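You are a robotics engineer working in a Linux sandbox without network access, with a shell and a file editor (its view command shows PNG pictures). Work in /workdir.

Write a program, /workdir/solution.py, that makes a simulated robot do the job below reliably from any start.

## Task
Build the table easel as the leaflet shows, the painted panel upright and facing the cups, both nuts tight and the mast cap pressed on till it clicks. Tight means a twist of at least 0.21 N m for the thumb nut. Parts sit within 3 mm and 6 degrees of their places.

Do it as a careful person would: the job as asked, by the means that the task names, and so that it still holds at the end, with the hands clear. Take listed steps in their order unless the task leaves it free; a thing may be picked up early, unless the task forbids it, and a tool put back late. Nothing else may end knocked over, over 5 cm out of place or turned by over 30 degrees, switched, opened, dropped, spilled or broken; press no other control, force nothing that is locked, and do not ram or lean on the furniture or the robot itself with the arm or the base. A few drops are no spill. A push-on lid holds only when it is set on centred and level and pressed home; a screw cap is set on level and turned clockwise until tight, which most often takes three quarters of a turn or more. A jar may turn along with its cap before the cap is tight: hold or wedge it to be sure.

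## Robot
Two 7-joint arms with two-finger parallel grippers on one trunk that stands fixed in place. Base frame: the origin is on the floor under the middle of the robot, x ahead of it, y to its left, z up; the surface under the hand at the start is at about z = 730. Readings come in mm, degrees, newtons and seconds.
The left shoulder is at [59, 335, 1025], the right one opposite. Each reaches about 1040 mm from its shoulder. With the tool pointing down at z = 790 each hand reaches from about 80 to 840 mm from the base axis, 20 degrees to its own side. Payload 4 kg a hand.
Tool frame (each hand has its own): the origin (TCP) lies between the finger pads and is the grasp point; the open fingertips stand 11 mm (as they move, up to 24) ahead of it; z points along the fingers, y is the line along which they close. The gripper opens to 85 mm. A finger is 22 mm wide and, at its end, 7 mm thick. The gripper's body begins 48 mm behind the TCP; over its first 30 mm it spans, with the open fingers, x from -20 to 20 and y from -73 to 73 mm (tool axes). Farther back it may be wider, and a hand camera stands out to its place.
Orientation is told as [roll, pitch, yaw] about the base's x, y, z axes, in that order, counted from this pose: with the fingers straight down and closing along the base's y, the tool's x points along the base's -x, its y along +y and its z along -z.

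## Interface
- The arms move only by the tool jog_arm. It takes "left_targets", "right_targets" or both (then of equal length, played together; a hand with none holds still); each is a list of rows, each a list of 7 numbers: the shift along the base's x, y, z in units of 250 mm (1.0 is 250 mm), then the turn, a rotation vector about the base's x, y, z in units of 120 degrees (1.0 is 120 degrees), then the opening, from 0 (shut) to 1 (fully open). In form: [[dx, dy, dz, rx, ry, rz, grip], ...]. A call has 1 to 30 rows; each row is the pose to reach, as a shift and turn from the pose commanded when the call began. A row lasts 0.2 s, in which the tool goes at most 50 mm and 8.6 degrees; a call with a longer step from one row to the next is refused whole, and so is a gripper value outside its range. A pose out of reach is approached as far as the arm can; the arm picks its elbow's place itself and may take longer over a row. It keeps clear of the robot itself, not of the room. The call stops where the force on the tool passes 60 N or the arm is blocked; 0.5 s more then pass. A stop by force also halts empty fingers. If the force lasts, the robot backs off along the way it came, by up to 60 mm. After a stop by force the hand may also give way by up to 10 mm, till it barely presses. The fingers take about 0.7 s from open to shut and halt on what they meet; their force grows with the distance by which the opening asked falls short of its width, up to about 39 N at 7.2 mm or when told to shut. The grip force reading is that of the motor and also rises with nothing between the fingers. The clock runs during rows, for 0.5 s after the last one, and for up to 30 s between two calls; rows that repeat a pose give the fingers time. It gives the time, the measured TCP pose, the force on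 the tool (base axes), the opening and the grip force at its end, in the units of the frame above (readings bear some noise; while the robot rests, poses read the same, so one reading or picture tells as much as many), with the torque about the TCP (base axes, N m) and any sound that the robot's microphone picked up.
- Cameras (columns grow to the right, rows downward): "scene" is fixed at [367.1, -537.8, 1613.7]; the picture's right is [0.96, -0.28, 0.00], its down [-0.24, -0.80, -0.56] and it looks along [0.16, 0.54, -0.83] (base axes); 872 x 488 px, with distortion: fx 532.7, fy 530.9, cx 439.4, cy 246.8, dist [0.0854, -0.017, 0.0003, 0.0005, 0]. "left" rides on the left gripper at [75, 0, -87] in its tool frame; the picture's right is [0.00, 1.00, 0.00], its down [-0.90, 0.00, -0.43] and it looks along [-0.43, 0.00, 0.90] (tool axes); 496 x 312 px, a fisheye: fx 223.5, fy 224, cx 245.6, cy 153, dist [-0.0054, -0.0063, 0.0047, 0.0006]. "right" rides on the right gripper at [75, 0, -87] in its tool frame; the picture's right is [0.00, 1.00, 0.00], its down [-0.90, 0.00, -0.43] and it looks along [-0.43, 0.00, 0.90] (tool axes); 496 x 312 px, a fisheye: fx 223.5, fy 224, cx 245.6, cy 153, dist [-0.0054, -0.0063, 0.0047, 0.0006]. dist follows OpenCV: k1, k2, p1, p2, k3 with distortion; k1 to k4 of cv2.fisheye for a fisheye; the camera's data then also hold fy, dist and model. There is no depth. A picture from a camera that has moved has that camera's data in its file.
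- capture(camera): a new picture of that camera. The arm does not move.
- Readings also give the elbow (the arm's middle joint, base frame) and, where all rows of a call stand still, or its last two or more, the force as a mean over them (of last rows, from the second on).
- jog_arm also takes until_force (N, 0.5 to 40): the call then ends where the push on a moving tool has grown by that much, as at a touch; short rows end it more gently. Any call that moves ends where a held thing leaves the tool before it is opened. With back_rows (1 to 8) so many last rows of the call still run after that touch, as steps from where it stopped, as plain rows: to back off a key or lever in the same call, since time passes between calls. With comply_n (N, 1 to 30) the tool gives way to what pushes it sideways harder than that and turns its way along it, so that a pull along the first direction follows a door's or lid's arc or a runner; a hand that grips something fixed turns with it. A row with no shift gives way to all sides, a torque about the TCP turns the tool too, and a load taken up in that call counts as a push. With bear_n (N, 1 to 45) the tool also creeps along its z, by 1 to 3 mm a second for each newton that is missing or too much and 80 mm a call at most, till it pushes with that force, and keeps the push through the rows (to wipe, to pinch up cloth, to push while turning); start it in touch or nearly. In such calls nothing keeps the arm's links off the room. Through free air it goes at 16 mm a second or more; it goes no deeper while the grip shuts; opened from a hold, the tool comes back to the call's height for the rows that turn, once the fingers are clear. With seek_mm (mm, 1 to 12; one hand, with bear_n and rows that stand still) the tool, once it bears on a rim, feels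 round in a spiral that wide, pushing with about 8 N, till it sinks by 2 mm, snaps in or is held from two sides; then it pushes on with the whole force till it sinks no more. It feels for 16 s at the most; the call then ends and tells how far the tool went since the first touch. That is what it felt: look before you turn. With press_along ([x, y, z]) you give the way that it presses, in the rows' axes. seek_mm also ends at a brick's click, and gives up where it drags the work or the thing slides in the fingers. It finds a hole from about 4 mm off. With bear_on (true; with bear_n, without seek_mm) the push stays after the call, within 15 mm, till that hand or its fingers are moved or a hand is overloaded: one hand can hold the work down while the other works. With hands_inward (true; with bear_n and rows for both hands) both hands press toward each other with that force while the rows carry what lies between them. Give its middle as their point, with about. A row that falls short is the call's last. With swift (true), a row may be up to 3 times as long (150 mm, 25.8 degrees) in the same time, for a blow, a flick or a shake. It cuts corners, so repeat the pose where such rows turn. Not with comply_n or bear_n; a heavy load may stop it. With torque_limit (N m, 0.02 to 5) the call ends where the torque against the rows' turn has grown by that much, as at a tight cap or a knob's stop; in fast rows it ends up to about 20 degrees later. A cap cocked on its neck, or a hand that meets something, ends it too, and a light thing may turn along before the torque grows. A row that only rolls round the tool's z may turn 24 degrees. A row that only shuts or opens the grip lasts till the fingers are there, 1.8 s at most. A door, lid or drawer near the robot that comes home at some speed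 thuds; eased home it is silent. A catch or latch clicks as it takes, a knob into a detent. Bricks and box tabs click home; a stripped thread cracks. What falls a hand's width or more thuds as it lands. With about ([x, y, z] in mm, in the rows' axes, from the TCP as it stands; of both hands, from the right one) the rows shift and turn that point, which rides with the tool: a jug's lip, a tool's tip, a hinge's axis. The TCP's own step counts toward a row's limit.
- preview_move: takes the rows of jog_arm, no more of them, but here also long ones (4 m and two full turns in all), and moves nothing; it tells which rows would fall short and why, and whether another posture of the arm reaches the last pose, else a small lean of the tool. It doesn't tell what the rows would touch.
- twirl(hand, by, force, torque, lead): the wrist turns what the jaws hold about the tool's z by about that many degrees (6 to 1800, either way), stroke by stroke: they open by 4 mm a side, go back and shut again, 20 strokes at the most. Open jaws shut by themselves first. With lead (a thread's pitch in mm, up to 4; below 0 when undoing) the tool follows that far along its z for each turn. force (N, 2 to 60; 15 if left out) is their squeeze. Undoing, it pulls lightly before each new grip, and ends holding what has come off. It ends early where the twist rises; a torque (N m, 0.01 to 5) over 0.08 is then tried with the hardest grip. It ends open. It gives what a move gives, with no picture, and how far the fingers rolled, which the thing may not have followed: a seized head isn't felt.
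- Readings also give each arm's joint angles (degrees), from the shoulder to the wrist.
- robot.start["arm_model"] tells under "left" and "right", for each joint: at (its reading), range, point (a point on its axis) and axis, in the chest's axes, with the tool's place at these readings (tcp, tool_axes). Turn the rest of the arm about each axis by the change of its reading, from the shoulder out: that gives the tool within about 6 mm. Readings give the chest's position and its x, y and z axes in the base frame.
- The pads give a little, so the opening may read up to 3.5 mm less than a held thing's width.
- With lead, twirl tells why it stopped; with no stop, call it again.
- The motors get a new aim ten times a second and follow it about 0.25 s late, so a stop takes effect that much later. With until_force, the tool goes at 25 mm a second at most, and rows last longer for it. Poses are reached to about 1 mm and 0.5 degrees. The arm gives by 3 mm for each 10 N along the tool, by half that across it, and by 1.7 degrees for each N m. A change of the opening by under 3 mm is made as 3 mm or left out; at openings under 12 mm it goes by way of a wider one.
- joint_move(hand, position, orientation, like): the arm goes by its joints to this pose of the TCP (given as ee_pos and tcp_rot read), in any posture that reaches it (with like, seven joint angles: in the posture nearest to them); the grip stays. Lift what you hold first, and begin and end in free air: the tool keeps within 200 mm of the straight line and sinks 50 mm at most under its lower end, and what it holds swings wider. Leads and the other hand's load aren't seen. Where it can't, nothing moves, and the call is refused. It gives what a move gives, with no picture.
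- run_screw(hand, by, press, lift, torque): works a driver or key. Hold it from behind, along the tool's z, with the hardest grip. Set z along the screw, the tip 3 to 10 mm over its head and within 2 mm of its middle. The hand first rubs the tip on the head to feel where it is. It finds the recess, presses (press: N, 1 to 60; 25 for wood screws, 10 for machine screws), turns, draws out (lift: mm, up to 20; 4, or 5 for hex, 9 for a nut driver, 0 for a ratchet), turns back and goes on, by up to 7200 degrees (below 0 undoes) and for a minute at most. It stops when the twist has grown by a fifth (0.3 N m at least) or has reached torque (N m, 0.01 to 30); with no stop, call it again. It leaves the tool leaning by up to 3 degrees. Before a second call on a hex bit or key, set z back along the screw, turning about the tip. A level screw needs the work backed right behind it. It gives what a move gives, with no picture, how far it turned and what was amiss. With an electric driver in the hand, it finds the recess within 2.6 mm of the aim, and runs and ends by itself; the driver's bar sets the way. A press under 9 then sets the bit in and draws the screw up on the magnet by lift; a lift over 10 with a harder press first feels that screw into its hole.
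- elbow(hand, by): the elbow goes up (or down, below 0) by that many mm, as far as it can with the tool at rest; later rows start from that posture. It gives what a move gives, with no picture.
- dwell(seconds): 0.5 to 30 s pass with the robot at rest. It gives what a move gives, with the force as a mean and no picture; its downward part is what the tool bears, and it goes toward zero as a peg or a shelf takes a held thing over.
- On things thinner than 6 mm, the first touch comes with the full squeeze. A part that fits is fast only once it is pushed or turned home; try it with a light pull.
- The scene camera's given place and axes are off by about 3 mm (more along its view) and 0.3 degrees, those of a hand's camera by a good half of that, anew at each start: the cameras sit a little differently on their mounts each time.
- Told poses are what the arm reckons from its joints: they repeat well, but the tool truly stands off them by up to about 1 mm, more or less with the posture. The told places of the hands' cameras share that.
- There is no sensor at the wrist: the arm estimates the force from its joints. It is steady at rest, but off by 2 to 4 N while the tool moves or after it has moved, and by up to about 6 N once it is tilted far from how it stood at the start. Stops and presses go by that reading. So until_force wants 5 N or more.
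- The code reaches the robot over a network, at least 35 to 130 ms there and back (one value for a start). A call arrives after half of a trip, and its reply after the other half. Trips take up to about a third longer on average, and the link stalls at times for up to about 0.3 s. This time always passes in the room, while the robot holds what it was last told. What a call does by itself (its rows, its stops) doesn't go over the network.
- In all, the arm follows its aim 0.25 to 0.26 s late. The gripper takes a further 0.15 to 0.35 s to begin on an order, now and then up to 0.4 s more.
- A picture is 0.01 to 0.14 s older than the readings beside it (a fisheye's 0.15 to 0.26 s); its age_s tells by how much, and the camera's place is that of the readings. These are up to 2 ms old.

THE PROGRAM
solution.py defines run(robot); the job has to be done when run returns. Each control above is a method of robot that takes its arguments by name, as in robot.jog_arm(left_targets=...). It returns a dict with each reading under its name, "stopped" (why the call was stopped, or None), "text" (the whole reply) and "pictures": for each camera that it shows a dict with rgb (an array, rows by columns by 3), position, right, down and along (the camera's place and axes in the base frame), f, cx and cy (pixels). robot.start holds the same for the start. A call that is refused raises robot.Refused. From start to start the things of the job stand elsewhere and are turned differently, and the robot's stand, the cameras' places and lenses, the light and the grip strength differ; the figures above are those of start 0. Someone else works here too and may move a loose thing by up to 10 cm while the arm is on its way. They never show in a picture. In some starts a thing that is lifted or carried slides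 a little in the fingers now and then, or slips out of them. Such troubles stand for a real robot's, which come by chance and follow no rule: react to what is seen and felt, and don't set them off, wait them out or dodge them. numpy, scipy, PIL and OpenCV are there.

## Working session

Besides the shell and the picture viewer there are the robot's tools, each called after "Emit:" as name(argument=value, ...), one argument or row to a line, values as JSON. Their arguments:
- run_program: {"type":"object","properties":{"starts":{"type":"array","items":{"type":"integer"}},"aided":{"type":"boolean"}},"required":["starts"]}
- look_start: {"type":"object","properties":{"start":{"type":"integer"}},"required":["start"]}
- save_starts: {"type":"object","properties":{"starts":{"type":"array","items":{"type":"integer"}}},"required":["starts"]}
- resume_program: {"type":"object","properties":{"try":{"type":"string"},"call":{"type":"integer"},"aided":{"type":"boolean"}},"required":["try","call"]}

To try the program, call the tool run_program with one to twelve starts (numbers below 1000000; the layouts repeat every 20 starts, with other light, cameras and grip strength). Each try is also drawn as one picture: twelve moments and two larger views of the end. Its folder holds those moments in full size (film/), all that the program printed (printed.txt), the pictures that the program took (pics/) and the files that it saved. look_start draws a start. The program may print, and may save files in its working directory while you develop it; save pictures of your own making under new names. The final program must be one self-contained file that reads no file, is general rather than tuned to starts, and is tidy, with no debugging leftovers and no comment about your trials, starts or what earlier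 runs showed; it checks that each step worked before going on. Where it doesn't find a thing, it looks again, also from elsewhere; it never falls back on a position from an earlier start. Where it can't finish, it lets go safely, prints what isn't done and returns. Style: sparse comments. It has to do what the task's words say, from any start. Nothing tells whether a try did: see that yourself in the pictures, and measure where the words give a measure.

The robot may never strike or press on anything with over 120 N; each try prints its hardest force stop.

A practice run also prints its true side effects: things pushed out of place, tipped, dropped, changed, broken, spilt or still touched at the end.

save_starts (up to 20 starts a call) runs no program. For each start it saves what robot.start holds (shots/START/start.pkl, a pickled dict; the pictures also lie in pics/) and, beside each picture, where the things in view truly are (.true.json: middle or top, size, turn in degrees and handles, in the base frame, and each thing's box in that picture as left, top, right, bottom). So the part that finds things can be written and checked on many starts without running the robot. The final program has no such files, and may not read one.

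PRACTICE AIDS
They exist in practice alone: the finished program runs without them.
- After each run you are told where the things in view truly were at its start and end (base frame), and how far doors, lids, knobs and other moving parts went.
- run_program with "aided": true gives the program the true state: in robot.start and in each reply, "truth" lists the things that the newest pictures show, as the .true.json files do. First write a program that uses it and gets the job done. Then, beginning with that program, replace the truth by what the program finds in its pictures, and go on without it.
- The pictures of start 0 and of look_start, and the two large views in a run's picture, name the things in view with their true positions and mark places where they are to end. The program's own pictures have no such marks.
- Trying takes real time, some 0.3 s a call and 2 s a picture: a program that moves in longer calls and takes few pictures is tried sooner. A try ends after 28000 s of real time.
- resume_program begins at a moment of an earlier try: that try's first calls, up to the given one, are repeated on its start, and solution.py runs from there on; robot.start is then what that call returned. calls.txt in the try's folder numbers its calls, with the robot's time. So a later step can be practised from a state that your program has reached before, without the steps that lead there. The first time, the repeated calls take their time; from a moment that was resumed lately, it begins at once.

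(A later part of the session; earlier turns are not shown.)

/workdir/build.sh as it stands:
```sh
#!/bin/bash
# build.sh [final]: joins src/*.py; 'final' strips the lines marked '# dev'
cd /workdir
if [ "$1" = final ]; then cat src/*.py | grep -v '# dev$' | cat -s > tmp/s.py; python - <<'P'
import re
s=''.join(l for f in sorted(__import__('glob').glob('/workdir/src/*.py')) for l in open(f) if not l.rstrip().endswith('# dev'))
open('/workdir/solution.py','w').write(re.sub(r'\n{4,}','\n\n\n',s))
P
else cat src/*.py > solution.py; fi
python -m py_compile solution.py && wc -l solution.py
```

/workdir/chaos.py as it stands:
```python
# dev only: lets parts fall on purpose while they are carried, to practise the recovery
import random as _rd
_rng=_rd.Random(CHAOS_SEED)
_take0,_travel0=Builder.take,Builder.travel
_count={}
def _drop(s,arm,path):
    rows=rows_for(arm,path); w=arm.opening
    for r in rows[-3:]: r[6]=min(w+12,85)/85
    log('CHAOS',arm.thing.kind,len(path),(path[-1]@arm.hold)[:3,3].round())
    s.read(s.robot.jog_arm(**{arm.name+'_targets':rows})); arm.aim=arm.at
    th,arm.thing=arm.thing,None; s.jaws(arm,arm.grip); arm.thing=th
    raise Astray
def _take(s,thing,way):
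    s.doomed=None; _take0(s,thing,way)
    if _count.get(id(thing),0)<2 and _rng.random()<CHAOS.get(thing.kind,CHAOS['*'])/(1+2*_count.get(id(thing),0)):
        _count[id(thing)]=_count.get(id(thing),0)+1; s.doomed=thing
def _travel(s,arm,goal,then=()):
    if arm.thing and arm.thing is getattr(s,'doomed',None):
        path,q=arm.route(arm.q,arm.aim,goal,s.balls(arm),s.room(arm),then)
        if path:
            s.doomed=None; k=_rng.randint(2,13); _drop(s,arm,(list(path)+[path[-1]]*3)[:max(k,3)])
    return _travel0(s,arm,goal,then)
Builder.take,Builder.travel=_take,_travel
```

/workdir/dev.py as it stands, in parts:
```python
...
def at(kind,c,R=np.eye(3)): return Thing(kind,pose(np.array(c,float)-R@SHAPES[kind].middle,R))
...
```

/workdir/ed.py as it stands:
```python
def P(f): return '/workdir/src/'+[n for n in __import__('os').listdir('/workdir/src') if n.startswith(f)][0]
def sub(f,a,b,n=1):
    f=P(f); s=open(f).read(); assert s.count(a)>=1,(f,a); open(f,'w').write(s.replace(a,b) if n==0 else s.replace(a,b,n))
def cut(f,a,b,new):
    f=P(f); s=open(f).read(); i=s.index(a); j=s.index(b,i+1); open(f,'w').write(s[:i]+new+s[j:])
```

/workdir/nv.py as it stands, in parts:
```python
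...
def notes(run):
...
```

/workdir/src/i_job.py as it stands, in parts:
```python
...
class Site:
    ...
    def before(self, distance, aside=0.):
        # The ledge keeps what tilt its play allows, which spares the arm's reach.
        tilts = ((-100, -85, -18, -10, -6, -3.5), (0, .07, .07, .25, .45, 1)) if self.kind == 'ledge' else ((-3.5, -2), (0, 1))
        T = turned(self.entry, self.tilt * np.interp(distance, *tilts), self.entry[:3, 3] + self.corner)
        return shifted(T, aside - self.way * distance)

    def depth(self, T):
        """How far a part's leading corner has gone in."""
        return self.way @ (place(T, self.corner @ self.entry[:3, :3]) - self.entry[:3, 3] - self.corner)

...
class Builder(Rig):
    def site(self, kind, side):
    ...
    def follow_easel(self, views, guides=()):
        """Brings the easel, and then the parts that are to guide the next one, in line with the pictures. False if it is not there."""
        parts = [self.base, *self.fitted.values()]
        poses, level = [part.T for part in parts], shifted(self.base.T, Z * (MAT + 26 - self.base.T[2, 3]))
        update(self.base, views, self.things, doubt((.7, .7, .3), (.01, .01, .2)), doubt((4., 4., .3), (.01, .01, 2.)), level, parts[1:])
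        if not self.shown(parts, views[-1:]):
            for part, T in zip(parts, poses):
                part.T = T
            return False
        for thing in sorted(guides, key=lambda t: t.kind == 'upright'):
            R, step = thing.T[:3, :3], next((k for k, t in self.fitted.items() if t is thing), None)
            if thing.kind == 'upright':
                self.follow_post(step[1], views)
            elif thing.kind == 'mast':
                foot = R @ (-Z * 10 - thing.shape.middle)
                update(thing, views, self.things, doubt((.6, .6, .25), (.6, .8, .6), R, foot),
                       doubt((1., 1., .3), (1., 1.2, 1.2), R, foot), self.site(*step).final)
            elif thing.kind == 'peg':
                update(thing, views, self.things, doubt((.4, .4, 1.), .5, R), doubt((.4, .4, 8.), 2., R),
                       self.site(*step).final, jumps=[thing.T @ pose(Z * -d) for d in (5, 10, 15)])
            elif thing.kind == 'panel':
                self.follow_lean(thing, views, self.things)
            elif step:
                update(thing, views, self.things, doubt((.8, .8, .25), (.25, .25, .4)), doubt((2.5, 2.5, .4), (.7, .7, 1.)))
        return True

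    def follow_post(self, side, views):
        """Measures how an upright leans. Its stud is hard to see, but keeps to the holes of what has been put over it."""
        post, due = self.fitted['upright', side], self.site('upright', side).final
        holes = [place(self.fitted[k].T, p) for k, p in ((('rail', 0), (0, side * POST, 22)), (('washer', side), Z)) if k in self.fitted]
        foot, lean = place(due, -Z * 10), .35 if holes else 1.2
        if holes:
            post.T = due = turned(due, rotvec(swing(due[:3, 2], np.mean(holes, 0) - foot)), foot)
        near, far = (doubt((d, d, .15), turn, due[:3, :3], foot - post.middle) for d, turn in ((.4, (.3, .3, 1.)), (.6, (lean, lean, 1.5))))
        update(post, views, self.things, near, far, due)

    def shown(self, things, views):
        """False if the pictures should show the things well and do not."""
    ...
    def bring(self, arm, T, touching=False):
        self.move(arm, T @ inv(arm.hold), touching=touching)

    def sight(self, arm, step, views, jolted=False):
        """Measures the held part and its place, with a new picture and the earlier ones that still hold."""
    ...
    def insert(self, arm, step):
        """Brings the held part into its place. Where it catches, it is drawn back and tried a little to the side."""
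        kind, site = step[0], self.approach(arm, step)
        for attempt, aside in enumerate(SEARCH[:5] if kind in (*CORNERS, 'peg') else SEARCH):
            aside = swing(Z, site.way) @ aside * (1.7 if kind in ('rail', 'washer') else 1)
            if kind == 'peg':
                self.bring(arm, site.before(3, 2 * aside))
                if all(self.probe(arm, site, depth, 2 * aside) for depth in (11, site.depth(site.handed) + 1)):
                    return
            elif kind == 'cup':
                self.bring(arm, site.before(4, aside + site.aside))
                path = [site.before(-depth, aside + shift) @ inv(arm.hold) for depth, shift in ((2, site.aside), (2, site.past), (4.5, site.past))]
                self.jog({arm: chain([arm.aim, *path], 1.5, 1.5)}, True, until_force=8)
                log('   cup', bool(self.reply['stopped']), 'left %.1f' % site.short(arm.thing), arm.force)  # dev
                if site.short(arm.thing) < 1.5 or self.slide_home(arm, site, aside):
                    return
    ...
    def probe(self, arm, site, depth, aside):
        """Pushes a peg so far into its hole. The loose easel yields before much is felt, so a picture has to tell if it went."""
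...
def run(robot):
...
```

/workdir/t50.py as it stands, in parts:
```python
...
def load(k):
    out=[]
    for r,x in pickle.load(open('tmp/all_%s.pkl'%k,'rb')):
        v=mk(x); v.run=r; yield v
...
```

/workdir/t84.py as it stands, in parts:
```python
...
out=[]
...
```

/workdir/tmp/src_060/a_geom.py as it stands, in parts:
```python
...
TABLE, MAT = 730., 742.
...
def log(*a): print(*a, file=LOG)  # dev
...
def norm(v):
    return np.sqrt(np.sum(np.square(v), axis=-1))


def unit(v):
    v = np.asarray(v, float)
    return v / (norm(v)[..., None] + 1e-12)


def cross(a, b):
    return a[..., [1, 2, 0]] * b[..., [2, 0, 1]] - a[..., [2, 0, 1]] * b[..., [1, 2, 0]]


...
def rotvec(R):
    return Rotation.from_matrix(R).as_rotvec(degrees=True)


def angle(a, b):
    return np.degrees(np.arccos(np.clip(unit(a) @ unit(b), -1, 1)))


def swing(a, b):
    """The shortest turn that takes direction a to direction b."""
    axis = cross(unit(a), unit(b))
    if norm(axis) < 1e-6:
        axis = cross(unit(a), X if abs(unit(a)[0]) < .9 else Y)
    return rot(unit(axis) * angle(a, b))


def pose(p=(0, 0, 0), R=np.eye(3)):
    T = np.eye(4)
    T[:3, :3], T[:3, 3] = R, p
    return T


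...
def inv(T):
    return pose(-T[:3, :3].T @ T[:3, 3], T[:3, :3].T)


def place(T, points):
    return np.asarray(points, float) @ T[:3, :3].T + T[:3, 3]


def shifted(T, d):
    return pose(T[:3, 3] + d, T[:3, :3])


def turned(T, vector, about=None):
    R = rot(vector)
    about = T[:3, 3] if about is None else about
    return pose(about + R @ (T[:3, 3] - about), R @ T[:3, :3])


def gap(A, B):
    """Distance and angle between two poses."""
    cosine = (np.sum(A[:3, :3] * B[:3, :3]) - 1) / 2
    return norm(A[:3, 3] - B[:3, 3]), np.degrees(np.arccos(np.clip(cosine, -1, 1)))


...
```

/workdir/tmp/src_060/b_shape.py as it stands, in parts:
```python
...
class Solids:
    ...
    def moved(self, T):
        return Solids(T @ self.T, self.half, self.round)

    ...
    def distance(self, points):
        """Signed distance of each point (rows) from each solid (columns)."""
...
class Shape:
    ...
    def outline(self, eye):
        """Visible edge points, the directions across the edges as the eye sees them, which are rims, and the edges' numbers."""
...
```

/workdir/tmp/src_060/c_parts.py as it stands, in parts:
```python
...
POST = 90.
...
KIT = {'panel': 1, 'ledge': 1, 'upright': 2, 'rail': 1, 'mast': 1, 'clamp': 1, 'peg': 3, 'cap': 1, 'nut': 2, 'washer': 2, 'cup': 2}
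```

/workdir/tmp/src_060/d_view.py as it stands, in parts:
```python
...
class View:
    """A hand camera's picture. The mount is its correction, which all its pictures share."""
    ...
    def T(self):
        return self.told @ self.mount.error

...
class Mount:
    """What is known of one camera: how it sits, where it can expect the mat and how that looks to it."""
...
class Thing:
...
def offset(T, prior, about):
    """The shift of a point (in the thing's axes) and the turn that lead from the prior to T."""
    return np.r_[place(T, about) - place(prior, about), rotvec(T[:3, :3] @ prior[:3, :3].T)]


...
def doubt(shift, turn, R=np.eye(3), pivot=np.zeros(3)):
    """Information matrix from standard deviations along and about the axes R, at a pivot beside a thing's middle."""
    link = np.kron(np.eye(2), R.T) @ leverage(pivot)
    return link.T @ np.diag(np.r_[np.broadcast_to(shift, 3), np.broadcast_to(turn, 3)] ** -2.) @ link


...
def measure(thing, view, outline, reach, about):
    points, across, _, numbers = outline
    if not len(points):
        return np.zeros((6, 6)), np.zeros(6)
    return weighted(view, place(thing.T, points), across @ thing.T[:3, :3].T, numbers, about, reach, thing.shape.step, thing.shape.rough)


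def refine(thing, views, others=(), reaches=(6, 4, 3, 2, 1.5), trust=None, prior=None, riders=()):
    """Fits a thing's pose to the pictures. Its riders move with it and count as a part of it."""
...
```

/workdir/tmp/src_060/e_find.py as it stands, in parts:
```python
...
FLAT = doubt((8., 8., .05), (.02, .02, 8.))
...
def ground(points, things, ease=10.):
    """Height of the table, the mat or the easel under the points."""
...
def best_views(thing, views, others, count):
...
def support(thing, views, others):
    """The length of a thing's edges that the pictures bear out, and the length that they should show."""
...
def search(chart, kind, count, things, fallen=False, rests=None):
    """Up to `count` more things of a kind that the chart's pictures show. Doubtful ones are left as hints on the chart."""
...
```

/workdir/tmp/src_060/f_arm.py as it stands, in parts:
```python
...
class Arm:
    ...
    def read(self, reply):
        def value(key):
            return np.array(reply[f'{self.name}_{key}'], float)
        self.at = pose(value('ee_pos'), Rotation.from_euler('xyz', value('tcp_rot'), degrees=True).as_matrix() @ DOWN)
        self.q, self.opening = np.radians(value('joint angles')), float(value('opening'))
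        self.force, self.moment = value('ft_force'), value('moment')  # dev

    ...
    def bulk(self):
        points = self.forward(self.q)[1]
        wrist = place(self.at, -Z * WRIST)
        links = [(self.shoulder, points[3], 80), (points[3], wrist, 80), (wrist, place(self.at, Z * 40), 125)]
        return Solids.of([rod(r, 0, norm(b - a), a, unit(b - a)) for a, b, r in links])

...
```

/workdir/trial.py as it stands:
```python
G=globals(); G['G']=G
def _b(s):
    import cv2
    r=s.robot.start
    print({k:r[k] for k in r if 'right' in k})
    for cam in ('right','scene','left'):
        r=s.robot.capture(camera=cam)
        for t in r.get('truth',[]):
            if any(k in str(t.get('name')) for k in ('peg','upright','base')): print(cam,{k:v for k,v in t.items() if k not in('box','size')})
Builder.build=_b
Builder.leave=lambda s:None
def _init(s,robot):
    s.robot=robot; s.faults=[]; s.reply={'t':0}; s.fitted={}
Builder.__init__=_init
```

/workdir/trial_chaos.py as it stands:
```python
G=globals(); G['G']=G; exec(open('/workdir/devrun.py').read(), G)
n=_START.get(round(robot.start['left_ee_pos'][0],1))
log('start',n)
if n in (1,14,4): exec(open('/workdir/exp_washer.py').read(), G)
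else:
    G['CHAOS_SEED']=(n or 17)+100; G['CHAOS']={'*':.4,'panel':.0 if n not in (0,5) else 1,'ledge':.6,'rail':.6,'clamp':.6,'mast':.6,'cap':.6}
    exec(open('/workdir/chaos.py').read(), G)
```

```bash
cd /workdir && head -3 trial_chaos.py > trial.py; nproc; cat > t96.py <<'E'
from nv import *
import glob,re
from multiprocessing import Pool
def mk(d):
    focal,centre,bend,told,err,grey=d['cam']; m=Mount(); m.grey=grey
    pic=dict(rgb=cv2.imdecode(d['png'],1),f=focal[0],fy=focal[1],cx=centre[0],cy=centre[1],dist=bend,position=told[:3,3],right=told[:3,0],down=told[:3,1],along=told[:3,2])
    v=View(pic,d['tool'],d['width'],m); m.error=err; m.grey=v.grey=grey; v.number=d['n']; v.tag=d['tag']
    v.things=[Thing(k,T) for k,T,_ in d['things']]; v.focus=[t for t,x in zip(v.things,d['things']) if x[2]]
    return v
def free(v):
    base=v.things[1]; posts=[t for t in v.things if t.kind=='upright']; T0=shifted(base.T,Z*(MAT+26-base.T[2,3])); out=[]
    ray=unit(v.focus[1].T[:3,3]-v.T[:3,3]); ray=ray/-ray[2]
    for dz in (0,-4,4):
        base.T=shifted(T0,-ray*dz)
        for p in posts: p.T=base.T@pose((0,np.sign(place(inv(base.T),p.middle)[1])*POST,0))
        refine(base,[v],v.things,(6,4,3,2,1.5,1.5),doubt((5.,5.,5.),(.2,.2,2.)),T0,posts)
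        s,d=sum(support(p,[v],v.things) for p in [base]+posts)
        out.append((s-.3*d,offset(base.T,T0,np.array([0,np.sign(place(inv(base.T),v.focus[1].middle)[1])*POST,32.])),s,d))
    return max(out,key=lambda o:o[0])
def one(run):
    rows=[]; L=open(run+'/log.txt').read(); prev=[]
    with open(run+'/notes.pkl','rb') as f:
        while True:
            try: d=pickle.load(f)
            except EOFError: break
            fo={k:T for k,T,x in d['things'] if x}
            if 'ledge' in fo: break
            if d['tag']=='take': fresh=True
            if d['tag']=='probe' and 'upright' in fo and fresh:
                fresh=False
                m=re.search(r'probe #\[%d\].*yield (\S+)'%d['n'],L)
                r=[free(mk(q)) for q in prev[-2:]]
                rows.append((run[5:8],run[-3:],d['n'],float(m.group(1)),r[0][1][:3].round(1),r[1][1][:3].round(1),round(r[1][2]),round(r[1][3])))
            prev.append(d)
    return rows
if __name__=='__main__':
    R=sum(Pool(4).map(one,[r for r in sorted(glob.glob('runs/05[489]_*')+glob.glob('runs/060_*')) if os.path.exists(r+'/notes.pkl')]),[])
    z=np.array([r[5][2] for r in R if r[1]!='186']); print(len(z),z.mean(),z.std())
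    for r in sorted(R,key=lambda r:-abs(r[5][2]))[:24]: print(*r)
    print()
    for r in sorted(R,key=lambda r:-r[3])[:10]: print(*r)
E
time OMP_NUM_THREADS=1 python t96.py
```

```text
2
94 0.03191489361702128 0.5543278018517922
060 186 92 4.9 [-1.6 -3.1  4.3] [-2.4 -5.3  4.9] 857 1045
060 186 48 11.8 [-2.8 -3.2  2.8] [-2.1 -3.9  3.6] 827 1018
060 186 64 10.1 [-3.1 -4.   3.3] [-2.2 -4.6  3.6] 824 1017
060 186 82 7.7 [ 5.3  5.8 -3.2] [ 4.8  6.1 -3.5] 424 934
060 186 102 10.4 [ 4.7  4.9 -2.8] [ 3.9  5.2 -2.8] 404 930
054 129 42 2.4 [ 2.9  1.1 -2.2] [ 2.7  1.1 -2.2] 462 542
054 129 49 1.8 [ 2.5 -0.9 -2.2] [ 2.3 -1.  -1.9] 483 588
060 186 30 5.3 [ 1.6  0.6 -1.7] [ 2.   1.  -1.8] 459 566
058 161 35 -0.6 [ 0.1 -0.   0.4] [-0.9  0.3  1.3] 484 617
060 181 28 0.8 [ 0.5  0.6 -0.3] [ 0.4  0.7 -1.2] 793 1013
054 131 34 -0.5 [-0.3  0.   0.8] [-0.4  0.   1.1] 517 635
058 160 33 -0.4 [-0.1  0.   0.4] [-0.1 -0.   1.1] 478 614
058 155 27 -0.6 [-0.4 -0.   0.9] [-0.7 -0.3  1. ] 506 607
059 172 30 0.2 [ 0.2  0.3 -0.1] [ 0.6  0.5 -0.9] 798 1054
060 184 26 0.2 [ 0.7  0.7 -1.1] [ 0.6  1.  -0.9] 826 1048
054 139 42 -0.4 [ 0.2 -0.  -0. ] [-0.3  0.   0.8] 510 640
058 161 26 -0.6 [-0.3  0.   0.8] [-0.5 -0.1  0.8] 496 592
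058 162 40 -0.7 [-0.4  0.1  1.1] [-1.1 -0.6  0.8] 495 626
060 177 34 0.9 [ 1.2  1.3 -1. ] [ 1.3  1.5 -0.8] 840 1066
058 157 27 0.4 [ 0.3  0.5 -0.2] [ 0.6  1.1 -0.7] 809 1054
059 169 42 -0.0 [ 0.2 -0.1  0. ] [-0.1 -0.1  0.7] 504 619
059 170 43 0.6 [ 0.9 -0.3 -0.8] [ 1.  -0.6 -0.7] 466 610
060 180 42 -0.4 [ 0.  -0.   0.2] [-0.4  0.   0.7] 452 597
060 187 26 0.1 [ 0.3  0.3 -0.3] [ 0.7  0.9 -0.7] 785 1064

060 186 48 11.8 [-2.8 -3.2  2.8] [-2.1 -3.9  3.6] 827 1018
060 186 102 10.4 [ 4.7  4.9 -2.8] [ 3.9  5.2 -2.8] 404 930
060 186 64 10.1 [-3.1 -4.   3.3] [-2.2 -4.6  3.6] 824 1017
060 186 82 7.7 [ 5.3  5.8 -3.2] [ 4.8  6.1 -3.5] 424 934
060 186 30 5.3 [ 1.6  0.6 -1.7] [ 2.   1.  -1.8] 459 566
060 186 92 4.9 [-1.6 -3.1  4.3] [-2.4 -5.3  4.9] 857 1045
054 129 42 2.4 [ 2.9  1.1 -2.2] [ 2.7  1.1 -2.2] 462 542
054 129 49 1.8 [ 2.5 -0.9 -2.2] [ 2.3 -1.  -1.9] 483 588
060 177 34 0.9 [ 1.2  1.3 -1. ] [ 1.3  1.5 -0.8] 840 1066
058 163 37 0.8 [ 0.9 -0.4 -0.7] [ 0.7 -0.3 -0.4] 456 621
real	0m12.534s
user	0m22.504s
sys	0m0.713s
```

```bash
cd /workdir && cat > t97.py <<'E'
from t96 import *
def group(v,held):
    base=v.things[1]; out=[]
    for t in v.things[2:]:
        p=place(inv(base.T),t.middle)
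        if t.kind in KIT and t is not held and -110<p[0]<35 and abs(p[1])<120 and p[2]>0: out.append(t)
    return base,out
def free(v):
    held=None
    if v.tag in('sight','angled','watch'):
        held=min(v.focus,key=lambda t:t.shape.bulk.moved(t.T).distance(place(v.tool,Z*15)[None]).min())
    base,parts=group(v,held); T0=shifted(base.T,Z*(MAT+26-base.T[2,3]))
    s0,d0=sum(support(p,[v],v.things) for p in [base]+parts)
    tr=doubt((5.,5.,3.),(.01,.01,2.))
    refine(base,[v],v.things,(6,4,3,2,1.5,1.5),tr,T0,parts)
    H=tr+sum(measure(p,v,p.outline(v,v.things),1.5,base.middle)[0] for p in [base]+parts)
    s,d=sum(support(p,[v],v.things) for p in [base]+parts)
    return (held or (v.focus or [base])[0]).kind,base.T[2,3]-T0[2,3],np.sqrt(np.linalg.inv(H)[2,2]),s0,s,d
def one(run):
    rows=[]
    with open(run+'/notes.pkl','rb') as f:
        while True:
            try: d=pickle.load(f)
            except EOFError: break
            if d['tag'] in ('sight','done','review'): rows.append((run[-3:],d['n'],d['tag'],*free(mk(d))))
    return rows
if __name__=='__main__':
    R=sum(Pool(2).map(one,['runs/060_start%d'%n for n in (176,178,179,180,181,182,183,184,185,186,187)]+['runs/054_start129'],1),[])
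    pickle.dump(R,open('tmp/z.pkl','wb'))
    for key in sorted({r[2:4] for r in R}):
        a=np.array([r[4:6] for r in R if r[2:4]==key and r[0] not in('186','129')])
        if len(a): print(key,len(a),'mean %.2f std %.2f max %.1f sigma %.2f %.2f'%(a[:,0].mean(),a[:,0].std(),np.abs(a[:,0]).max(),np.median(a[:,1]),a[:,1].max()))
    for r in R:
        if abs(r[4])>1.5: print(*r[:4],'%.1f %.2f %.0f %.0f %.0f'%r[4:])
E
time OMP_NUM_THREADS=1 timeout 400 python t97.py
```

```text
('done', 'cap') 10 mean 0.19 std 0.81 max 2.0 sigma 0.22 0.44
('done', 'clamp') 10 mean -0.17 std 0.38 max 1.0 sigma 0.17 0.19
('done', 'cup') 20 mean -0.48 std 0.46 max 1.3 sigma 0.12 0.17
('done', 'ledge') 10 mean -1.09 std 0.33 max 1.5 sigma 0.22 0.22
('done', 'mast') 10 mean -0.21 std 0.32 max 0.6 sigma 0.09 0.21
('done', 'nut') 20 mean -0.10 std 0.21 max 0.5 sigma 0.20 0.49
('done', 'panel') 10 mean -0.29 std 0.22 max 0.6 sigma 0.24 0.27
('done', 'peg') 30 mean -0.29 std 0.44 max 1.0 sigma 0.15 0.18
('done', 'rail') 10 mean -0.10 std 0.31 max 0.7 sigma 0.23 0.26
('done', 'upright') 20 mean -0.09 std 0.30 max 0.8 sigma 0.10 0.13
('done', 'washer') 20 mean -0.11 std 0.30 max 0.8 sigma 0.21 0.27
('review', 'base') 72 mean -0.29 std 0.48 max 1.6 sigma 0.18 0.53
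('sight', 'cap') 61 mean -0.27 std 0.51 max 2.0 sigma 0.13 0.49
('sight', 'clamp') 20 mean -0.20 std 0.37 max 1.3 sigma 0.22 0.38
('sight', 'cup') 40 mean -0.22 std 0.34 max 1.1 sigma 0.11 0.16
('sight', 'ledge') 20 mean -0.49 std 0.42 max 1.1 sigma 0.47 0.57
('sight', 'mast') 27 mean 0.03 std 0.23 max 0.6 sigma 0.07 0.22
('sight', 'nut') 41 mean -0.14 std 0.37 max 1.3 sigma 0.19 0.69
('sight', 'panel') 20 mean -0.34 std 0.45 max 1.6 sigma 0.25 0.39
('sight', 'peg') 60 mean -0.15 std 0.35 max 1.0 sigma 0.12 0.17
('sight', 'rail') 20 mean -0.21 std 0.43 max 1.3 sigma 0.69 0.95
('sight', 'upright') 43 mean -0.10 std 0.61 max 2.4 sigma 0.21 1.93
('sight', 'washer') 40 mean -0.19 std 0.22 max 0.8 sigma 0.18 0.31
176 21 review base -1.6 0.42 392 424 458
178 23 sight upright -2.4 0.22 283 439 493
178 105 sight panel -1.6 0.34 681 748 1081
183 124 sight cap 2.0 0.49 265 291 467
183 125 sight cap 2.0 0.39 243 318 477
183 126 done cap 2.0 0.44 454 492 824
186 28 sight peg -1.8 0.14 291 436 596
186 29 sight peg -2.0 0.17 246 373 519
186 31 sight peg -2.0 0.18 226 388 547
186 33 sight peg -1.9 0.18 219 400 553
186 35 sight peg -2.0 0.18 212 400 557
186 37 sight peg -2.0 0.17 214 390 550
186 39 sight peg -2.0 0.17 232 374 538
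186 46 sight peg 2.8 0.14 450 752 1039
186 47 sight peg 3.4 0.14 490 759 1019
186 49 sight peg 3.1 0.22 360 439 1008
186 62 sight peg 3.4 0.14 373 713 1016
186 63 sight peg 2.9 0.14 448 728 1010
186 65 sight peg 1.8 0.23 387 453 1002
186 67 sight peg 1.9 0.23 383 476 1066
186 69 sight peg 3.3 0.13 460 813 1107
186 71 sight peg 2.3 0.23 390 462 1022
186 90 sight peg 3.5 0.14 372 727 1018
186 91 sight peg 2.6 0.17 420 637 1061
129 32 done upright -2.7 0.08 379 732 832
129 35 sight upright -2.2 0.22 206 331 394
129 40 sight peg -2.7 0.13 234 399 571
129 41 sight peg -2.6 0.16 226 379 538
129 44 done peg -2.3 0.19 373 492 764
129 47 sight peg -2.0 0.13 269 425 559
129 48 sight peg -1.9 0.15 276 430 607
129 51 done peg -1.7 0.18 429 594 930
129 59 done ledge -1.8 0.23 605 684 1039
129 62 sight rail -1.6 0.95 193 194 237
129 63 sight rail -2.6 0.56 238 248 319
129 64 done rail -1.9 0.23 653 725 1035
129 67 sight washer -2.2 0.35 567 649 976
129 79 sight nut -1.7 0.16 831 912 1730
129 101 sight peg -1.8 0.06 641 827 1775
129 102 sight peg -1.8 0.06 698 888 1851
129 109 sight panel 2.0 0.14 1033 1167 2029
129 110 sight panel 1.7 0.32 677 737 1110
129 116 sight clamp -1.5 0.13 998 1125 1997
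real	0m56.754s
user	1m48.960s
sys	0m0.232s
```

```bash
cd /workdir && python - <<'E'
import pickle,numpy as np
R=pickle.load(open('tmp/z.pkl','rb'))
for r in R:
    if r[0] not in('186','129') and r[7]>r[6]+.06*r[8]+10: print(*r[:4],'%.1f %.2f %.0f %.0f %.0f'%r[4:])
print(len(R))
E
for d in runs/05[489]_* runs/060_* runs/040_*; do awk -v d=$d '/^plan \(.peg/{n=0;p=$3} /probe #/{n++} /shoved/{if(n>2)print d,p,n}' $d/log.txt 2>/dev/null; done; cat t84.py | head -40; cat t87.py
```

```text
176 20 review base -1.4 0.53 345 425 480
176 24 sight upright -0.4 1.93 80 114 115
176 25 sight upright -0.3 0.44 123 164 171
176 41 done peg -1.0 0.17 778 876 1134
176 98 sight peg -0.5 0.08 899 1016 1636
176 99 sight peg -0.5 0.07 954 1097 1765
176 144 review base -0.3 0.14 1481 1711 2384
176 155 sight cap 0.4 0.13 1057 1227 2287
178 23 sight upright -2.4 0.22 283 439 493
178 24 sight upright -1.2 0.16 459 553 645
178 32 done peg -1.0 0.17 814 912 1128
178 35 sight peg -0.4 0.12 432 484 650
178 76 review base -0.8 0.27 626 734 1036
178 86 review base -0.2 0.25 627 795 1049
178 128 sight cup -0.7 0.13 514 611 813
178 129 sight cup -0.9 0.14 454 542 730
178 130 done cup -1.3 0.17 591 759 1110
178 134 sight cup -1.1 0.10 835 1028 1563
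178 135 sight cup -0.9 0.10 772 922 1509
178 136 done cup -1.1 0.11 1107 1267 1956
178 140 review base -0.5 0.16 1457 1641 2265
179 19 sight upright -0.4 0.42 122 140 141
179 20 sight upright -1.4 0.21 161 220 265
179 38 done peg -1.0 0.17 819 920 1137
179 76 review base -1.0 0.30 586 693 983
179 87 review base -1.4 0.29 637 722 1009
179 139 review base -0.9 0.20 1136 1284 2056
180 14 sight upright 0.0 0.47 116 134 137
180 15 sight upright -0.4 0.21 173 205 268
180 75 review base -1.2 0.27 756 854 1190
180 109 sight clamp -1.3 0.13 1298 1448 2046
180 135 review base -0.0 0.14 1582 1795 2465
181 15 sight upright -0.7 0.22 154 206 251
181 20 sight upright 0.9 0.19 274 317 371
181 21 sight upright 0.5 0.16 370 445 604
181 22 sight upright 1.3 0.15 314 436 595
181 100 sight mast 0.4 0.08 599 680 988
181 106 sight peg 0.6 0.08 797 1080 1463
181 137 sight cup -0.3 0.14 545 614 812
181 139 done cup -1.1 0.17 721 819 1115
182 32 sight upright 0.7 0.15 458 512 589
182 85 review base -0.8 0.28 625 718 1042
183 15 sight upright -0.3 0.23 193 218 239
183 35 sight peg -0.6 0.13 421 481 650
183 36 sight peg 0.2 0.16 318 453 596
183 47 done ledge -1.5 0.22 715 801 1047
183 76 review base -0.5 0.29 655 728 985
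183 125 sight cap 2.0 0.39 243 318 477
184 126 sight cup -0.2 0.15 358 522 721
184 127 done cup -0.8 0.16 802 880 1094
184 137 review base -0.1 0.16 1409 1593 2205
185 50 done ledge -1.3 0.22 738 822 1039
185 75 review base -0.7 0.34 577 701 1044
185 84 review base -0.8 0.30 621 759 1032
185 127 sight cup -0.1 0.15 423 498 748
187 43 done ledge -1.3 0.22 705 795 1080
187 82 review base -0.1 0.33 496 638 1018
187 143 sight cup -0.5 0.13 510 610 834
187 144 sight cup -0.4 0.15 369 496 727
187 145 done cup -1.0 0.16 704 794 1125
732
runs/058_start152 0) 3
runs/058_start159 -1) 5
runs/059_start164 0) 3
runs/060_start182 1) 3
runs/040_start119 -1) 3
runs/040_start123 1) 3
runs/040_start124 1) 3
runs/040_start125 1) 6
runs/040_start127 1) 3
from nv import *
import glob,re
out=[]
def mk(q):
    focal,centre,bend,told,err,grey=q['cam']; mm=Mount(); mm.grey=grey
    pic=dict(rgb=cv2.imdecode(q['png'],1),f=focal[0],fy=focal[1],cx=centre[0],cy=centre[1],dist=bend,position=told[:3,3],right=told[:3,0],down=told[:3,1],along=told[:3,2])
    v=View(pic,q['tool'],q['width'],mm); mm.error=err; mm.grey=v.grey=grey
    v.things=[Thing(k,T) for k,T,_ in q['things']]; v.focus=[t for t,x in zip(v.things,q['things']) if x[2]]; v.number=q['n']; v.tag=q['tag']
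    return v
if __name__=='__main__':
  for d in sorted(glob.glob('runs/0[2-5]*_start*')):
    run=d[5:]
    if run[:3] not in ('028','030','037','040','054','058') or not os.path.exists(d+'/notes.pkl'): continue
    with open(d+'/notes.pkl','rb') as f:
        while True:
            try: q=pickle.load(f)
            except EOFError: break
            if any(k=='cap' and x for k,T,x in q['things']) and q['tag'] in ('take','inspect','sight','stage','done'): out.append((run,q))
  pickle.dump(out,open('tmp/caps.pkl','wb')); print(len(out))
from t84 import *
D=pickle.load(open('tmp/caps.pkl','rb')); groups={}
for run,q in D:
    if q['tag']=='inspect':
        T=[T for k,T,f in q['things'] if f][0]; groups.setdefault((run,T.tobytes()),[]).append(q)
    if q['tag']=='take':
        v=mk(q); h=hollowness(v.focus[0],[v])
        if h<0: print('take',run,q['n'],round(h,2))
for (run,_),qs in groups.items():
    vs=[mk(q) for q in qs]; t=vs[-1].focus[0]; z=t.T[:3,2].copy(); m=t.middle.copy(); h=hollowness(t,vs); t0=time.time()
    fallen=z[2]<.9 or run[-3:] in('110','152')
    polish(t,vs,vs[-1].things,fallen)
    if angle(z,t.T[:3,2])>6 or h<0 or norm(m-t.middle)>1.5: print(run,[v.number for v in vs],round(angle(z,Z)),'h %.2f'%h,'-> turned',round(angle(z,t.T[:3,2])),(t.middle-m).round(1),'h %.2f'%hollowness(t,vs),'%.1fs'%(time.time()-t0),flush=True)
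print(len(groups))
```

```bash
cd /workdir && bash lg.sh 058_start159 "plan ('peg', -1)" 170 | head -22; bash lg.sh 040_start125 "plan ('peg', 1)" 170 | head -22; grep -n -A6 "def gap\|def circle\|def swing" src/a_geom.py; grep -n "'cap'" src/c_parts.py; sed -n 40,71p src/c_parts.py
```

```text
plan ('peg', -1) left w15.2 [  0.   0. -12.] c14.4 (z[ 0.3  0.  -1. ] x[-1.  -0.  -0.3] s466) (z[ 0.3  0.5 -0.8] x[-1.   0.1 -0.2] s584) [29. 29.]
224 take #[31] peg m0.65 [-0.3 -0.2 -0.  -0.   0.  -0.7]
   grip 15.8 15.2 [ 0.24  0.48 -0.51 -0.11 -0.07  0.16] [ 0.24  0.48 -0.51]
231 sight #[33] peg m0.74 upright m0.55 hold [-0.6  0.1 -0.5 -0.  -0.2 -0.1] site [ 1.8 -0.1  0.3  0.  -0.1  1. ]
233 sight #[34] peg m0.69 upright m0.68 hold [-0.   0.  -0.  -0.  -0.  -0.1] site [ 0.2  0.1 -0.2  0.  -0.  -0.1]
236 probe #[35] peg m0.54 upright m0.55 False depth 10.8/11.0 yield -0.4 [-0.1 -0.3 -0.5]
238 probe #[36] peg m0.55 upright m0.24 True depth 17.4/31.0 yield 2.3 [ 2.1 -0.3  0.4]
   moved base 534 544 1052 17 [ 1.5 -0.4  0.  -0.  -0.   0.8]
240 sight #[37] peg m0.62 upright m0.66 hold [ 0.2  0.1  0.1 -0.  -0.  -0.1] site [ 2.6 -0.  -0.1 -0.  -0.   0.1]
244 probe #[38] peg m0.55 upright m0.57 False depth 10.2/11.0 yield -0.4 [-2.7  0.6  2.3]
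247 probe #[39] peg m0.60 upright m0.53 True depth 20.8/31.0 yield 0.3 [ 2.3 -0.9 -0.8]
249 probe #[40] peg m0.57 upright m0.45 False depth 28.2/31.0 yield 0.4 [-5.6 -0.2  2.8]
   shoved 16.0 False (2.8092392348910056, 0.2796328271161647) [-2.2 -1.3  1.1]
257 done #[41] peg m0.47 [ 0. -0. -0. -0.  0.  0.]
== ('peg', 1) t=257.4 cpu=82 mem=175
plan ('peg', 1) left w15.2 [  0.   0. -12.] c14.4 (z[ 0.3  0.  -1. ] x[-1.  -0.  -0.3] s506) (z[ 0.2  0.5 -0.8] x[-1.   0.1 -0.2] s474) [29. 29.]
260 take #[42] peg m0.63 [ 0.1 -0.5  0.  -0.   0.   0. ]
   grip 15.8 15.2 [ 0.43 -0.19 -0.42  0.1  -0.2  -0.14] [ 0.33 -0.29 -0.32]
268 sight #[44] peg m0.71 upright m0.70 hold [-0.5  0.1 -0.4 -0.  -0.2 -0.1] site [ 0.6 -0.1  0.2  0.1 -0.  -0.3]
270 sight #[45] peg m0.67 upright m0.66 hold [ 0.  -0.   0.1  0.   0.1  0.1] site [ 0.1  0.2 -0.1 -0.1 -0.  -0.1]
274 probe #[46] peg m0.61 upright m0.57 False depth 11.3/11.0 yield -0.3 [ 1.1 -0.6 -0.2]
276 probe #[47] peg m0.61 upright m0.52 False depth 30.6/31.0 yield -0.1 [-3.1  1.2  2.9]
plan ('peg', 1) right w15.2 [  0.   0. -12.] c14.4 (z[ 0.3  0.  -1. ] x[-1.  -0.  -0.3] s332) (z[ 0.3  0.5 -0.8] x[-1.   0.1 -0.2] s510) [29. 29.]
231 take #[40] peg m0.50 [ 0.3 -0.1  0.  -0.  -0.1 -0.7]
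   grip 16.0 15.2 [-0.26 -0.01 -0.05 -0.09  0.12  0.  ] [-0.16 -0.01 -0.15]
240 sight #[42] peg m0.60 upright m0.68 hold [-0.7 -0.1 -0.5  0.  -0.1  0. ] site [ 0.1 -0.5  0.1  0.   0.2  0.1]
241 sight #[43] peg m0.56 upright m0.58 hold [-0.1 -0.1 -0.1  0.  -0.1  0. ] site [ 0.2  0.3  0.1  0.  -0.  -0.1]
245 probe #[44] peg m0.45 upright m0.43 False depth 11.1/11.0 yield 0.8 [ 0.7  0.6 -1.2]
247 probe #[45] peg m0.40 upright m0.32 True depth 20.4/31.0 yield 2.4 [-0.4 -0.1  0.5]
249 sight #[46] peg m0.55 upright m0.67 hold [-0.1  0.  -0.2 -0.  -0.1 -0. ] site [ 1.7  0.6  0.2  0.   0.  -0.5]
252 probe #[47] peg m0.50 upright m0.22 True depth 3.6/11.0 yield 1.2 [ 0.2 -1.1 -1.5]
254 probe #[48] peg m0.47 upright m0.31 False depth 11.1/11.0 yield 0.9 [-1.6  0.5  0.1]
257 probe #[49] peg m0.49 upright m0.15 True depth 23.2/31.0 yield 1.4 [0.  0.1 0.6]
258 probe #[50] peg m0.49 upright m0.36 False depth 30.7/31.0 yield 1.8 [-2.2 -0.3  2.4]
   shoved 12.5 False (0.8663456256955213, 0.1299395069792409) [-1.3  0.1 -0.5]
266 done #[51] peg m0.45 [ 1.   0.3  0.   0.   0.1 -0.4]
== ('ledge', 0) t=266.0 cpu=102 mem=194
268 pegs #[52] peg m0.60 peg m0.53
plan ('ledge', 0) left w50 [ -7. -11.  10.] c8.4 (z[-0.   0.1 -1. ] x[0.  1.  0.1] s452) (z[ 0.   0.1 -1. ] x[0.  1.  0.1] s599) [64 64]
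282 take #[53] ledge m0.75 [-0.7  0.2 -0.  -0.3  0.1 -0.1]
   grip 50.1 50 [-0.02 -0.24  0.02  0.06  0.05 -0.01] [ 0.08 -0.24 -0.18]
290 sight #[55] ledge m0.43 upright m0.00 upright m0.61 hold [ 0.1  0.1  0.2  0.1 -0.1 -0.1] site [-1.9  1.5 -0.1  0.   0.   0.2]
292 sight #[56] ledge m0.53 upright m0.00 upright m0.61 hold [ 0.   0.   0.1  0.  -0.3 -0.1] site [ 0.3 -0.7  0.1  0.   0.   0. ]
   landed True 0.4 0.2 [0.7 1.6 1.5] [-0.6   0.11 -0.07]
51:def swing(a, b):
52-    """The shortest turn that takes direction a to direction b."""
53-    axis = cross(unit(a), unit(b))
54-    if norm(axis) < 1e-6:
55-        axis = cross(unit(a), X if abs(unit(a)[0]) < .9 else Y)
56-    return rot(unit(axis) * angle(a, b))
57-
--
88:def gap(A, B):
89-    """Distance and angle between two poses."""
90-    cosine = (np.sum(A[:3, :3] * B[:3, :3]) - 1) / 2
91-    return norm(A[:3, 3] - B[:3, 3]), np.degrees(np.arccos(np.clip(cosine, -1, 1)))
92-
93-
94-def grid(xs, ys, step, z):
30:    'cap': Shape('brown', [rod(10.4, 0, 11.3)], [rod(4.2, 0, 8)], dome=(11.3, 10.6), step=2., rough=.4),
61:    'cap': (rolled(LEVEL, Y, (0, 35, 100)), rolled(LEVEL, Y, (180,)), 360),
70:ROUND = ('peg', 'washer', 'nut', 'cap', 'cup')
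71:KIT = {'panel': 1, 'ledge': 1, 'upright': 2, 'rail': 1, 'mast': 1, 'clamp': 1, 'peg': 3, 'cap': 1, 'nut': 2, 'washer': 2, 'cup': 2}

def rolled(first, axis, angles):
    return [rot(axis * a) @ first for a in angles]


LEVEL, LYING = np.eye(3), rot(Y * 90)
# How each kind may lie (apart from its heading): as a rule, and after a fall. Then the headings that look alike.
RESTS = {
    'mat': ([LEVEL], [], 180),
    'base': ([LEVEL], [], 360),
    'leaflet': ([rot(Y * 30)], [], 360),
    'panel': ([rot(Y * -4)], [LYING], 360),
    'upright': ([LYING], [rot(X * 90) @ LYING], 360),
    'mast': ([LYING], [rot(X * 90) @ LYING], 360),
    'peg': ([LYING], [LEVEL], 360),
    'ledge': (rolled(LEVEL, Y, (0, 15, -15)), rolled(LEVEL, Y, (90, 180, 270)), 360),
    'rail': (rolled(LEVEL, Y, (0, 35, 90, -35)), [], 180),
    'clamp': (rolled(LEVEL, Y, (0, 15)), rolled(LEVEL, X, (90, 180, 270)) + rolled(LEVEL, Y, (90, 270)), 360),
    'block': ([LEVEL], [], 180),
    'washer': ([LEVEL], [], 360),
    'nut': (rolled(LEVEL, Y, (0, 45, 90)), rolled(LEVEL, Y, (160, 180)), 360),
    'cap': (rolled(LEVEL, Y, (0, 35, 100)), rolled(LEVEL, Y, (180,)), 360),
    'cup': (rolled(LEVEL, Y, (0, 25, 80)), rolled(LEVEL, Y, (180,)), 360),
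}


def usual_rest(kind):
    return rot(Y * 11.5) if kind == 'clamp' else RESTS[kind][0][0]


ROUND = ('peg', 'washer', 'nut', 'cap', 'cup')
KIT = {'panel': 1, 'ledge': 1, 'upright': 2, 'rail': 1, 'mast': 1, 'clamp': 1, 'peg': 3, 'cap': 1, 'nut': 2, 'washer': 2, 'cup': 2}
```

```bash
cd /workdir && python - <<'E'
from ed import sub
sub('i','''level, parts[1:])
        if not self.shown(parts, views[-1:]):''','''level, parts[1:])
        self.follow_height(parts, views)
        if not self.shown(parts, views[-1:]):''')
sub('i','''    def follow_post(self, side, views):''','''    def follow_height(self, parts, views):
        """In some postures a hand is higher or lower than its arm reckons. The easel is then taken where that hand sees it."""
        poses, (before, due) = [part.T for part in parts], sum(support(part, views, self.things) for part in parts)
        refine(self.base, views, self.things, (6, 4, 3, 2, 1.5, 1.5), doubt((5., 5., 3.), (.01, .01, 2.)), riders=parts[1:])
        if gap(self.base.T, poses[0])[0] < 2 or sum(support(part, views, self.things)[0] for part in parts) < before + .06 * due + 10:
            for part, T in zip(parts, poses):
                part.T = T
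        else: log('   height', round(before), round(sum(support(part, views, self.things)[0] for part in parts)), round(due), offset(self.base.T, poses[0], np.zeros(3)).round(1), '%.1f' % (self.base.T[2, 3] - MAT - 26))  # dev

    def follow_post(self, side, views):''')
sub('i','''                self.bring(arm, site.before(3, 2 * aside))
                if all(self.probe(arm, site, depth, 2 * aside) for depth in (11, site.depth(site.handed) + 1)):''','''                # The picture leaves doubt only along the line of sight.
                aside = unit(cross(arm.at[:3, 1], site.way)) * (0, 1.5, -1.5, 3, -3)[attempt]
                self.bring(arm, site.before(3, aside))
                if all(self.probe(arm, site, depth, aside) for depth in (11, site.depth(site.handed) + 1)):''')
E
./build.sh; cat dev.py | head -12
cat > t98.py <<'E'
from t84 import *
from multiprocessing import Pool
def load(run):
    Q=[]
    with open(run+'/notes.pkl','rb') as f:
        while True:
            try: q=pickle.load(f)
            except EOFError: break
            if q['tag']=='survey' or any(k=='cap' and x for k,T,x in q['things']): Q.append(q)
    return Q
def one(run):
    Q=load(run); groups={}; out=[]
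    for q in Q:
        if q['tag']=='inspect': groups.setdefault([T for k,T,f in q['things'] if f][0].tobytes(),[]).append(q)
    for i,qs in enumerate(groups.values()):
        vs=[mk(q) for q in qs]; t=vs[-1].focus[0]; T0=t.T; others=[x for x in vs[-1].things if x is not t]
        first=[Thing(k,T) for k,T,_ in Q[0]['things'] if k=='cap']
        if i==0 and first and norm(first[0].middle-t.middle)<6: vs+=best_views(t,[mk(q) for q in Q if q['tag']=='survey'],others,2)
        if t.T[2,2]<.4: continue
        def worth(f): s,d=support(f,vs,others); return s-.4*d
        hull=place(t.T,t.shape.hull); floor=ground(hull,others,.1)
        up=Thing('cap',turned(t.T,rotvec(swing(t.T[:3,2],Z)),t.middle)); dz=floor.max()-up.T[2,3]; ray=unit(t.middle-vs[0].T[:3,3])
        up.T=shifted(up.T,ray*dz/ray[2]); refine(up,vs,others,(3,2,1.5),FLAT)
        near=min([x.shape.bulk.moved(x.T).distance(hull).min() for x in others if x.kind!='mat'])
        out.append((run[5:8]+run[-3:],[v.number for v in vs],round(angle(t.T[:3,2],Z)),round(dz,1),round(worth(t)),round(worth(up)),round(np.ptp(floor)),round(floor.max()),round(near)))
    return out
if __name__=='__main__':
    R=sum(Pool(2).map(one,[r for r in sorted(glob.glob('runs/05[489]_*')+glob.glob('runs/060_*')+glob.glob('runs/040_*')+glob.glob('runs/03[07]_*')) if os.path.exists(r+'/notes.pkl')],1),[])
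    for r in sorted(R,key=lambda r:-r[2]):
        if r[2]>4 or abs(r[3])>1: print(*r)
    print(len(R))
E
time OMP_NUM_THREADS=1 python t98.py
```

```text
2908 solution.py
import glob,pickle,sys,time,os
os.environ.setdefault('OPENBLAS_NUM_THREADS','1')
exec(''.join(open(f).read() for f in sorted(glob.glob('/workdir/src/*.py'))))
np.set_printoptions(precision=2,suppress=True,linewidth=190)
CAM=pose(EYE,np.array([[0,1,0],[-.9037,0,-.4281],[-.4281,0,.9037]]).T)
def views_of(path):
    P=pickle.load(open(path,'rb')); M={'left':Mount(),'right':Mount()}; out=[]; fs={}
    names=sorted(glob.glob(os.path.dirname(path)+'/pics/*.png'))[-len(P):]
    for c,name in zip(P,names+[None]*99):
        if c['model']!='fisheye': out.append(None); continue
        if 'hands' in c: h=c['cam']; p,R,w=c['hands'][h]; tool=pose(p,R)
        else:
058152 [142] 66 -3.2 46 -11 0 730 141
058152 [157] 59 -3.8 46 -6 0 730 140
058152 [172] 57 -5.2 49 -11 0 730 140
054136 [113, 4, 2] 48 11.3 71 13 12 742 156
060176 [115, 4, 2] 47 10.9 68 2 12 742 156
060176 [128] 22 -4.8 34 19 0 742 59
037106 [107, 6, 8] 12 -1.3 65 42 0 742 77
037110 [178] 12 -10.3 57 0 0 742 4
037110 [148, 149] 11 -6.6 38 -10 0 742 2
040116 [112, 4, 2] 11 -1.8 70 32 0 730 158
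037106 [107, 108] 10 -1.1 82 55 0 742 76
054138 [109, 6, 4] 10 -1.1 61 46 12 742 29
060176 [143] 10 -5.6 53 20 0 742 61
037105 [109, 2, 4] 9 -2.3 65 37 0 742 159
054129 [120, 4, 2] 9 -0.3 76 50 0 742 158
060184 [112, 4, 2] 9 -2.2 92 60 0 742 42
059165 [112, 2, 4] 8 -2.1 71 50 0 742 159
037109 [140, 4, 2] 7 -2.1 63 32 0 742 158
040121 [109, 4, 2] 6 -0.3 82 77 12 742 108
058156 [122, 4, 2] 6 -1.8 60 29 0 730 158
058158 [112, 6, 4] 6 -1.8 81 63 12 742 29
058161 [109, 4, 2] 6 -2.0 64 37 12 742 108
059175 [105, 6, 8] 6 -1.2 103 66 0 742 72
030t95 [105, 6, 8] 5 -3.3 94 26 0 742 71
037109 [140, 141] 5 -1.3 68 48 0 742 158
040124 [119, 4, 2] 5 -1.4 97 75 0 742 42
054137 [109, 110] 5 -1.2 82 55 0 742 6
059169 [113, 4, 2] 5 -1.2 67 48 0 742 158
060176 [173] 5 -4.2 37 19 0 742 62
060178 [114, 6, 4] 5 -0.2 74 71 12 742 29
060182 [121, 6, 8] 5 -0.2 96 76 0 742 67
059168 [111, 6, 4] 4 -1.8 74 57 0 742 29
060181 [124, 4, 2] 4 -1.6 92 73 12 742 108
030t98 [107, 6, 4] 3 -1.5 90 77 12 742 29
037110 [148, 149, 150] 3 -8.4 93 -43 0 742 3
037110 [163] 3 -8.3 51 3 0 742 2
054128 [112, 113] 3 -1.7 60 35 0 742 28
054134 [116, 2, 4] 3 -1.9 70 50 0 742 100
054139 [118, 6, 8] 3 -2.6 71 43 12 742 32
058159 [117, 6, 8] 3 -1.9 87 62 12 742 32
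060179 [116, 6, 8] 1 -2.0 75 56 12 742 32
060176 [158] 0 -5.3 36 15 0 742 64
91
real	0m9.087s
user	0m13.406s
sys	0m3.054s
```

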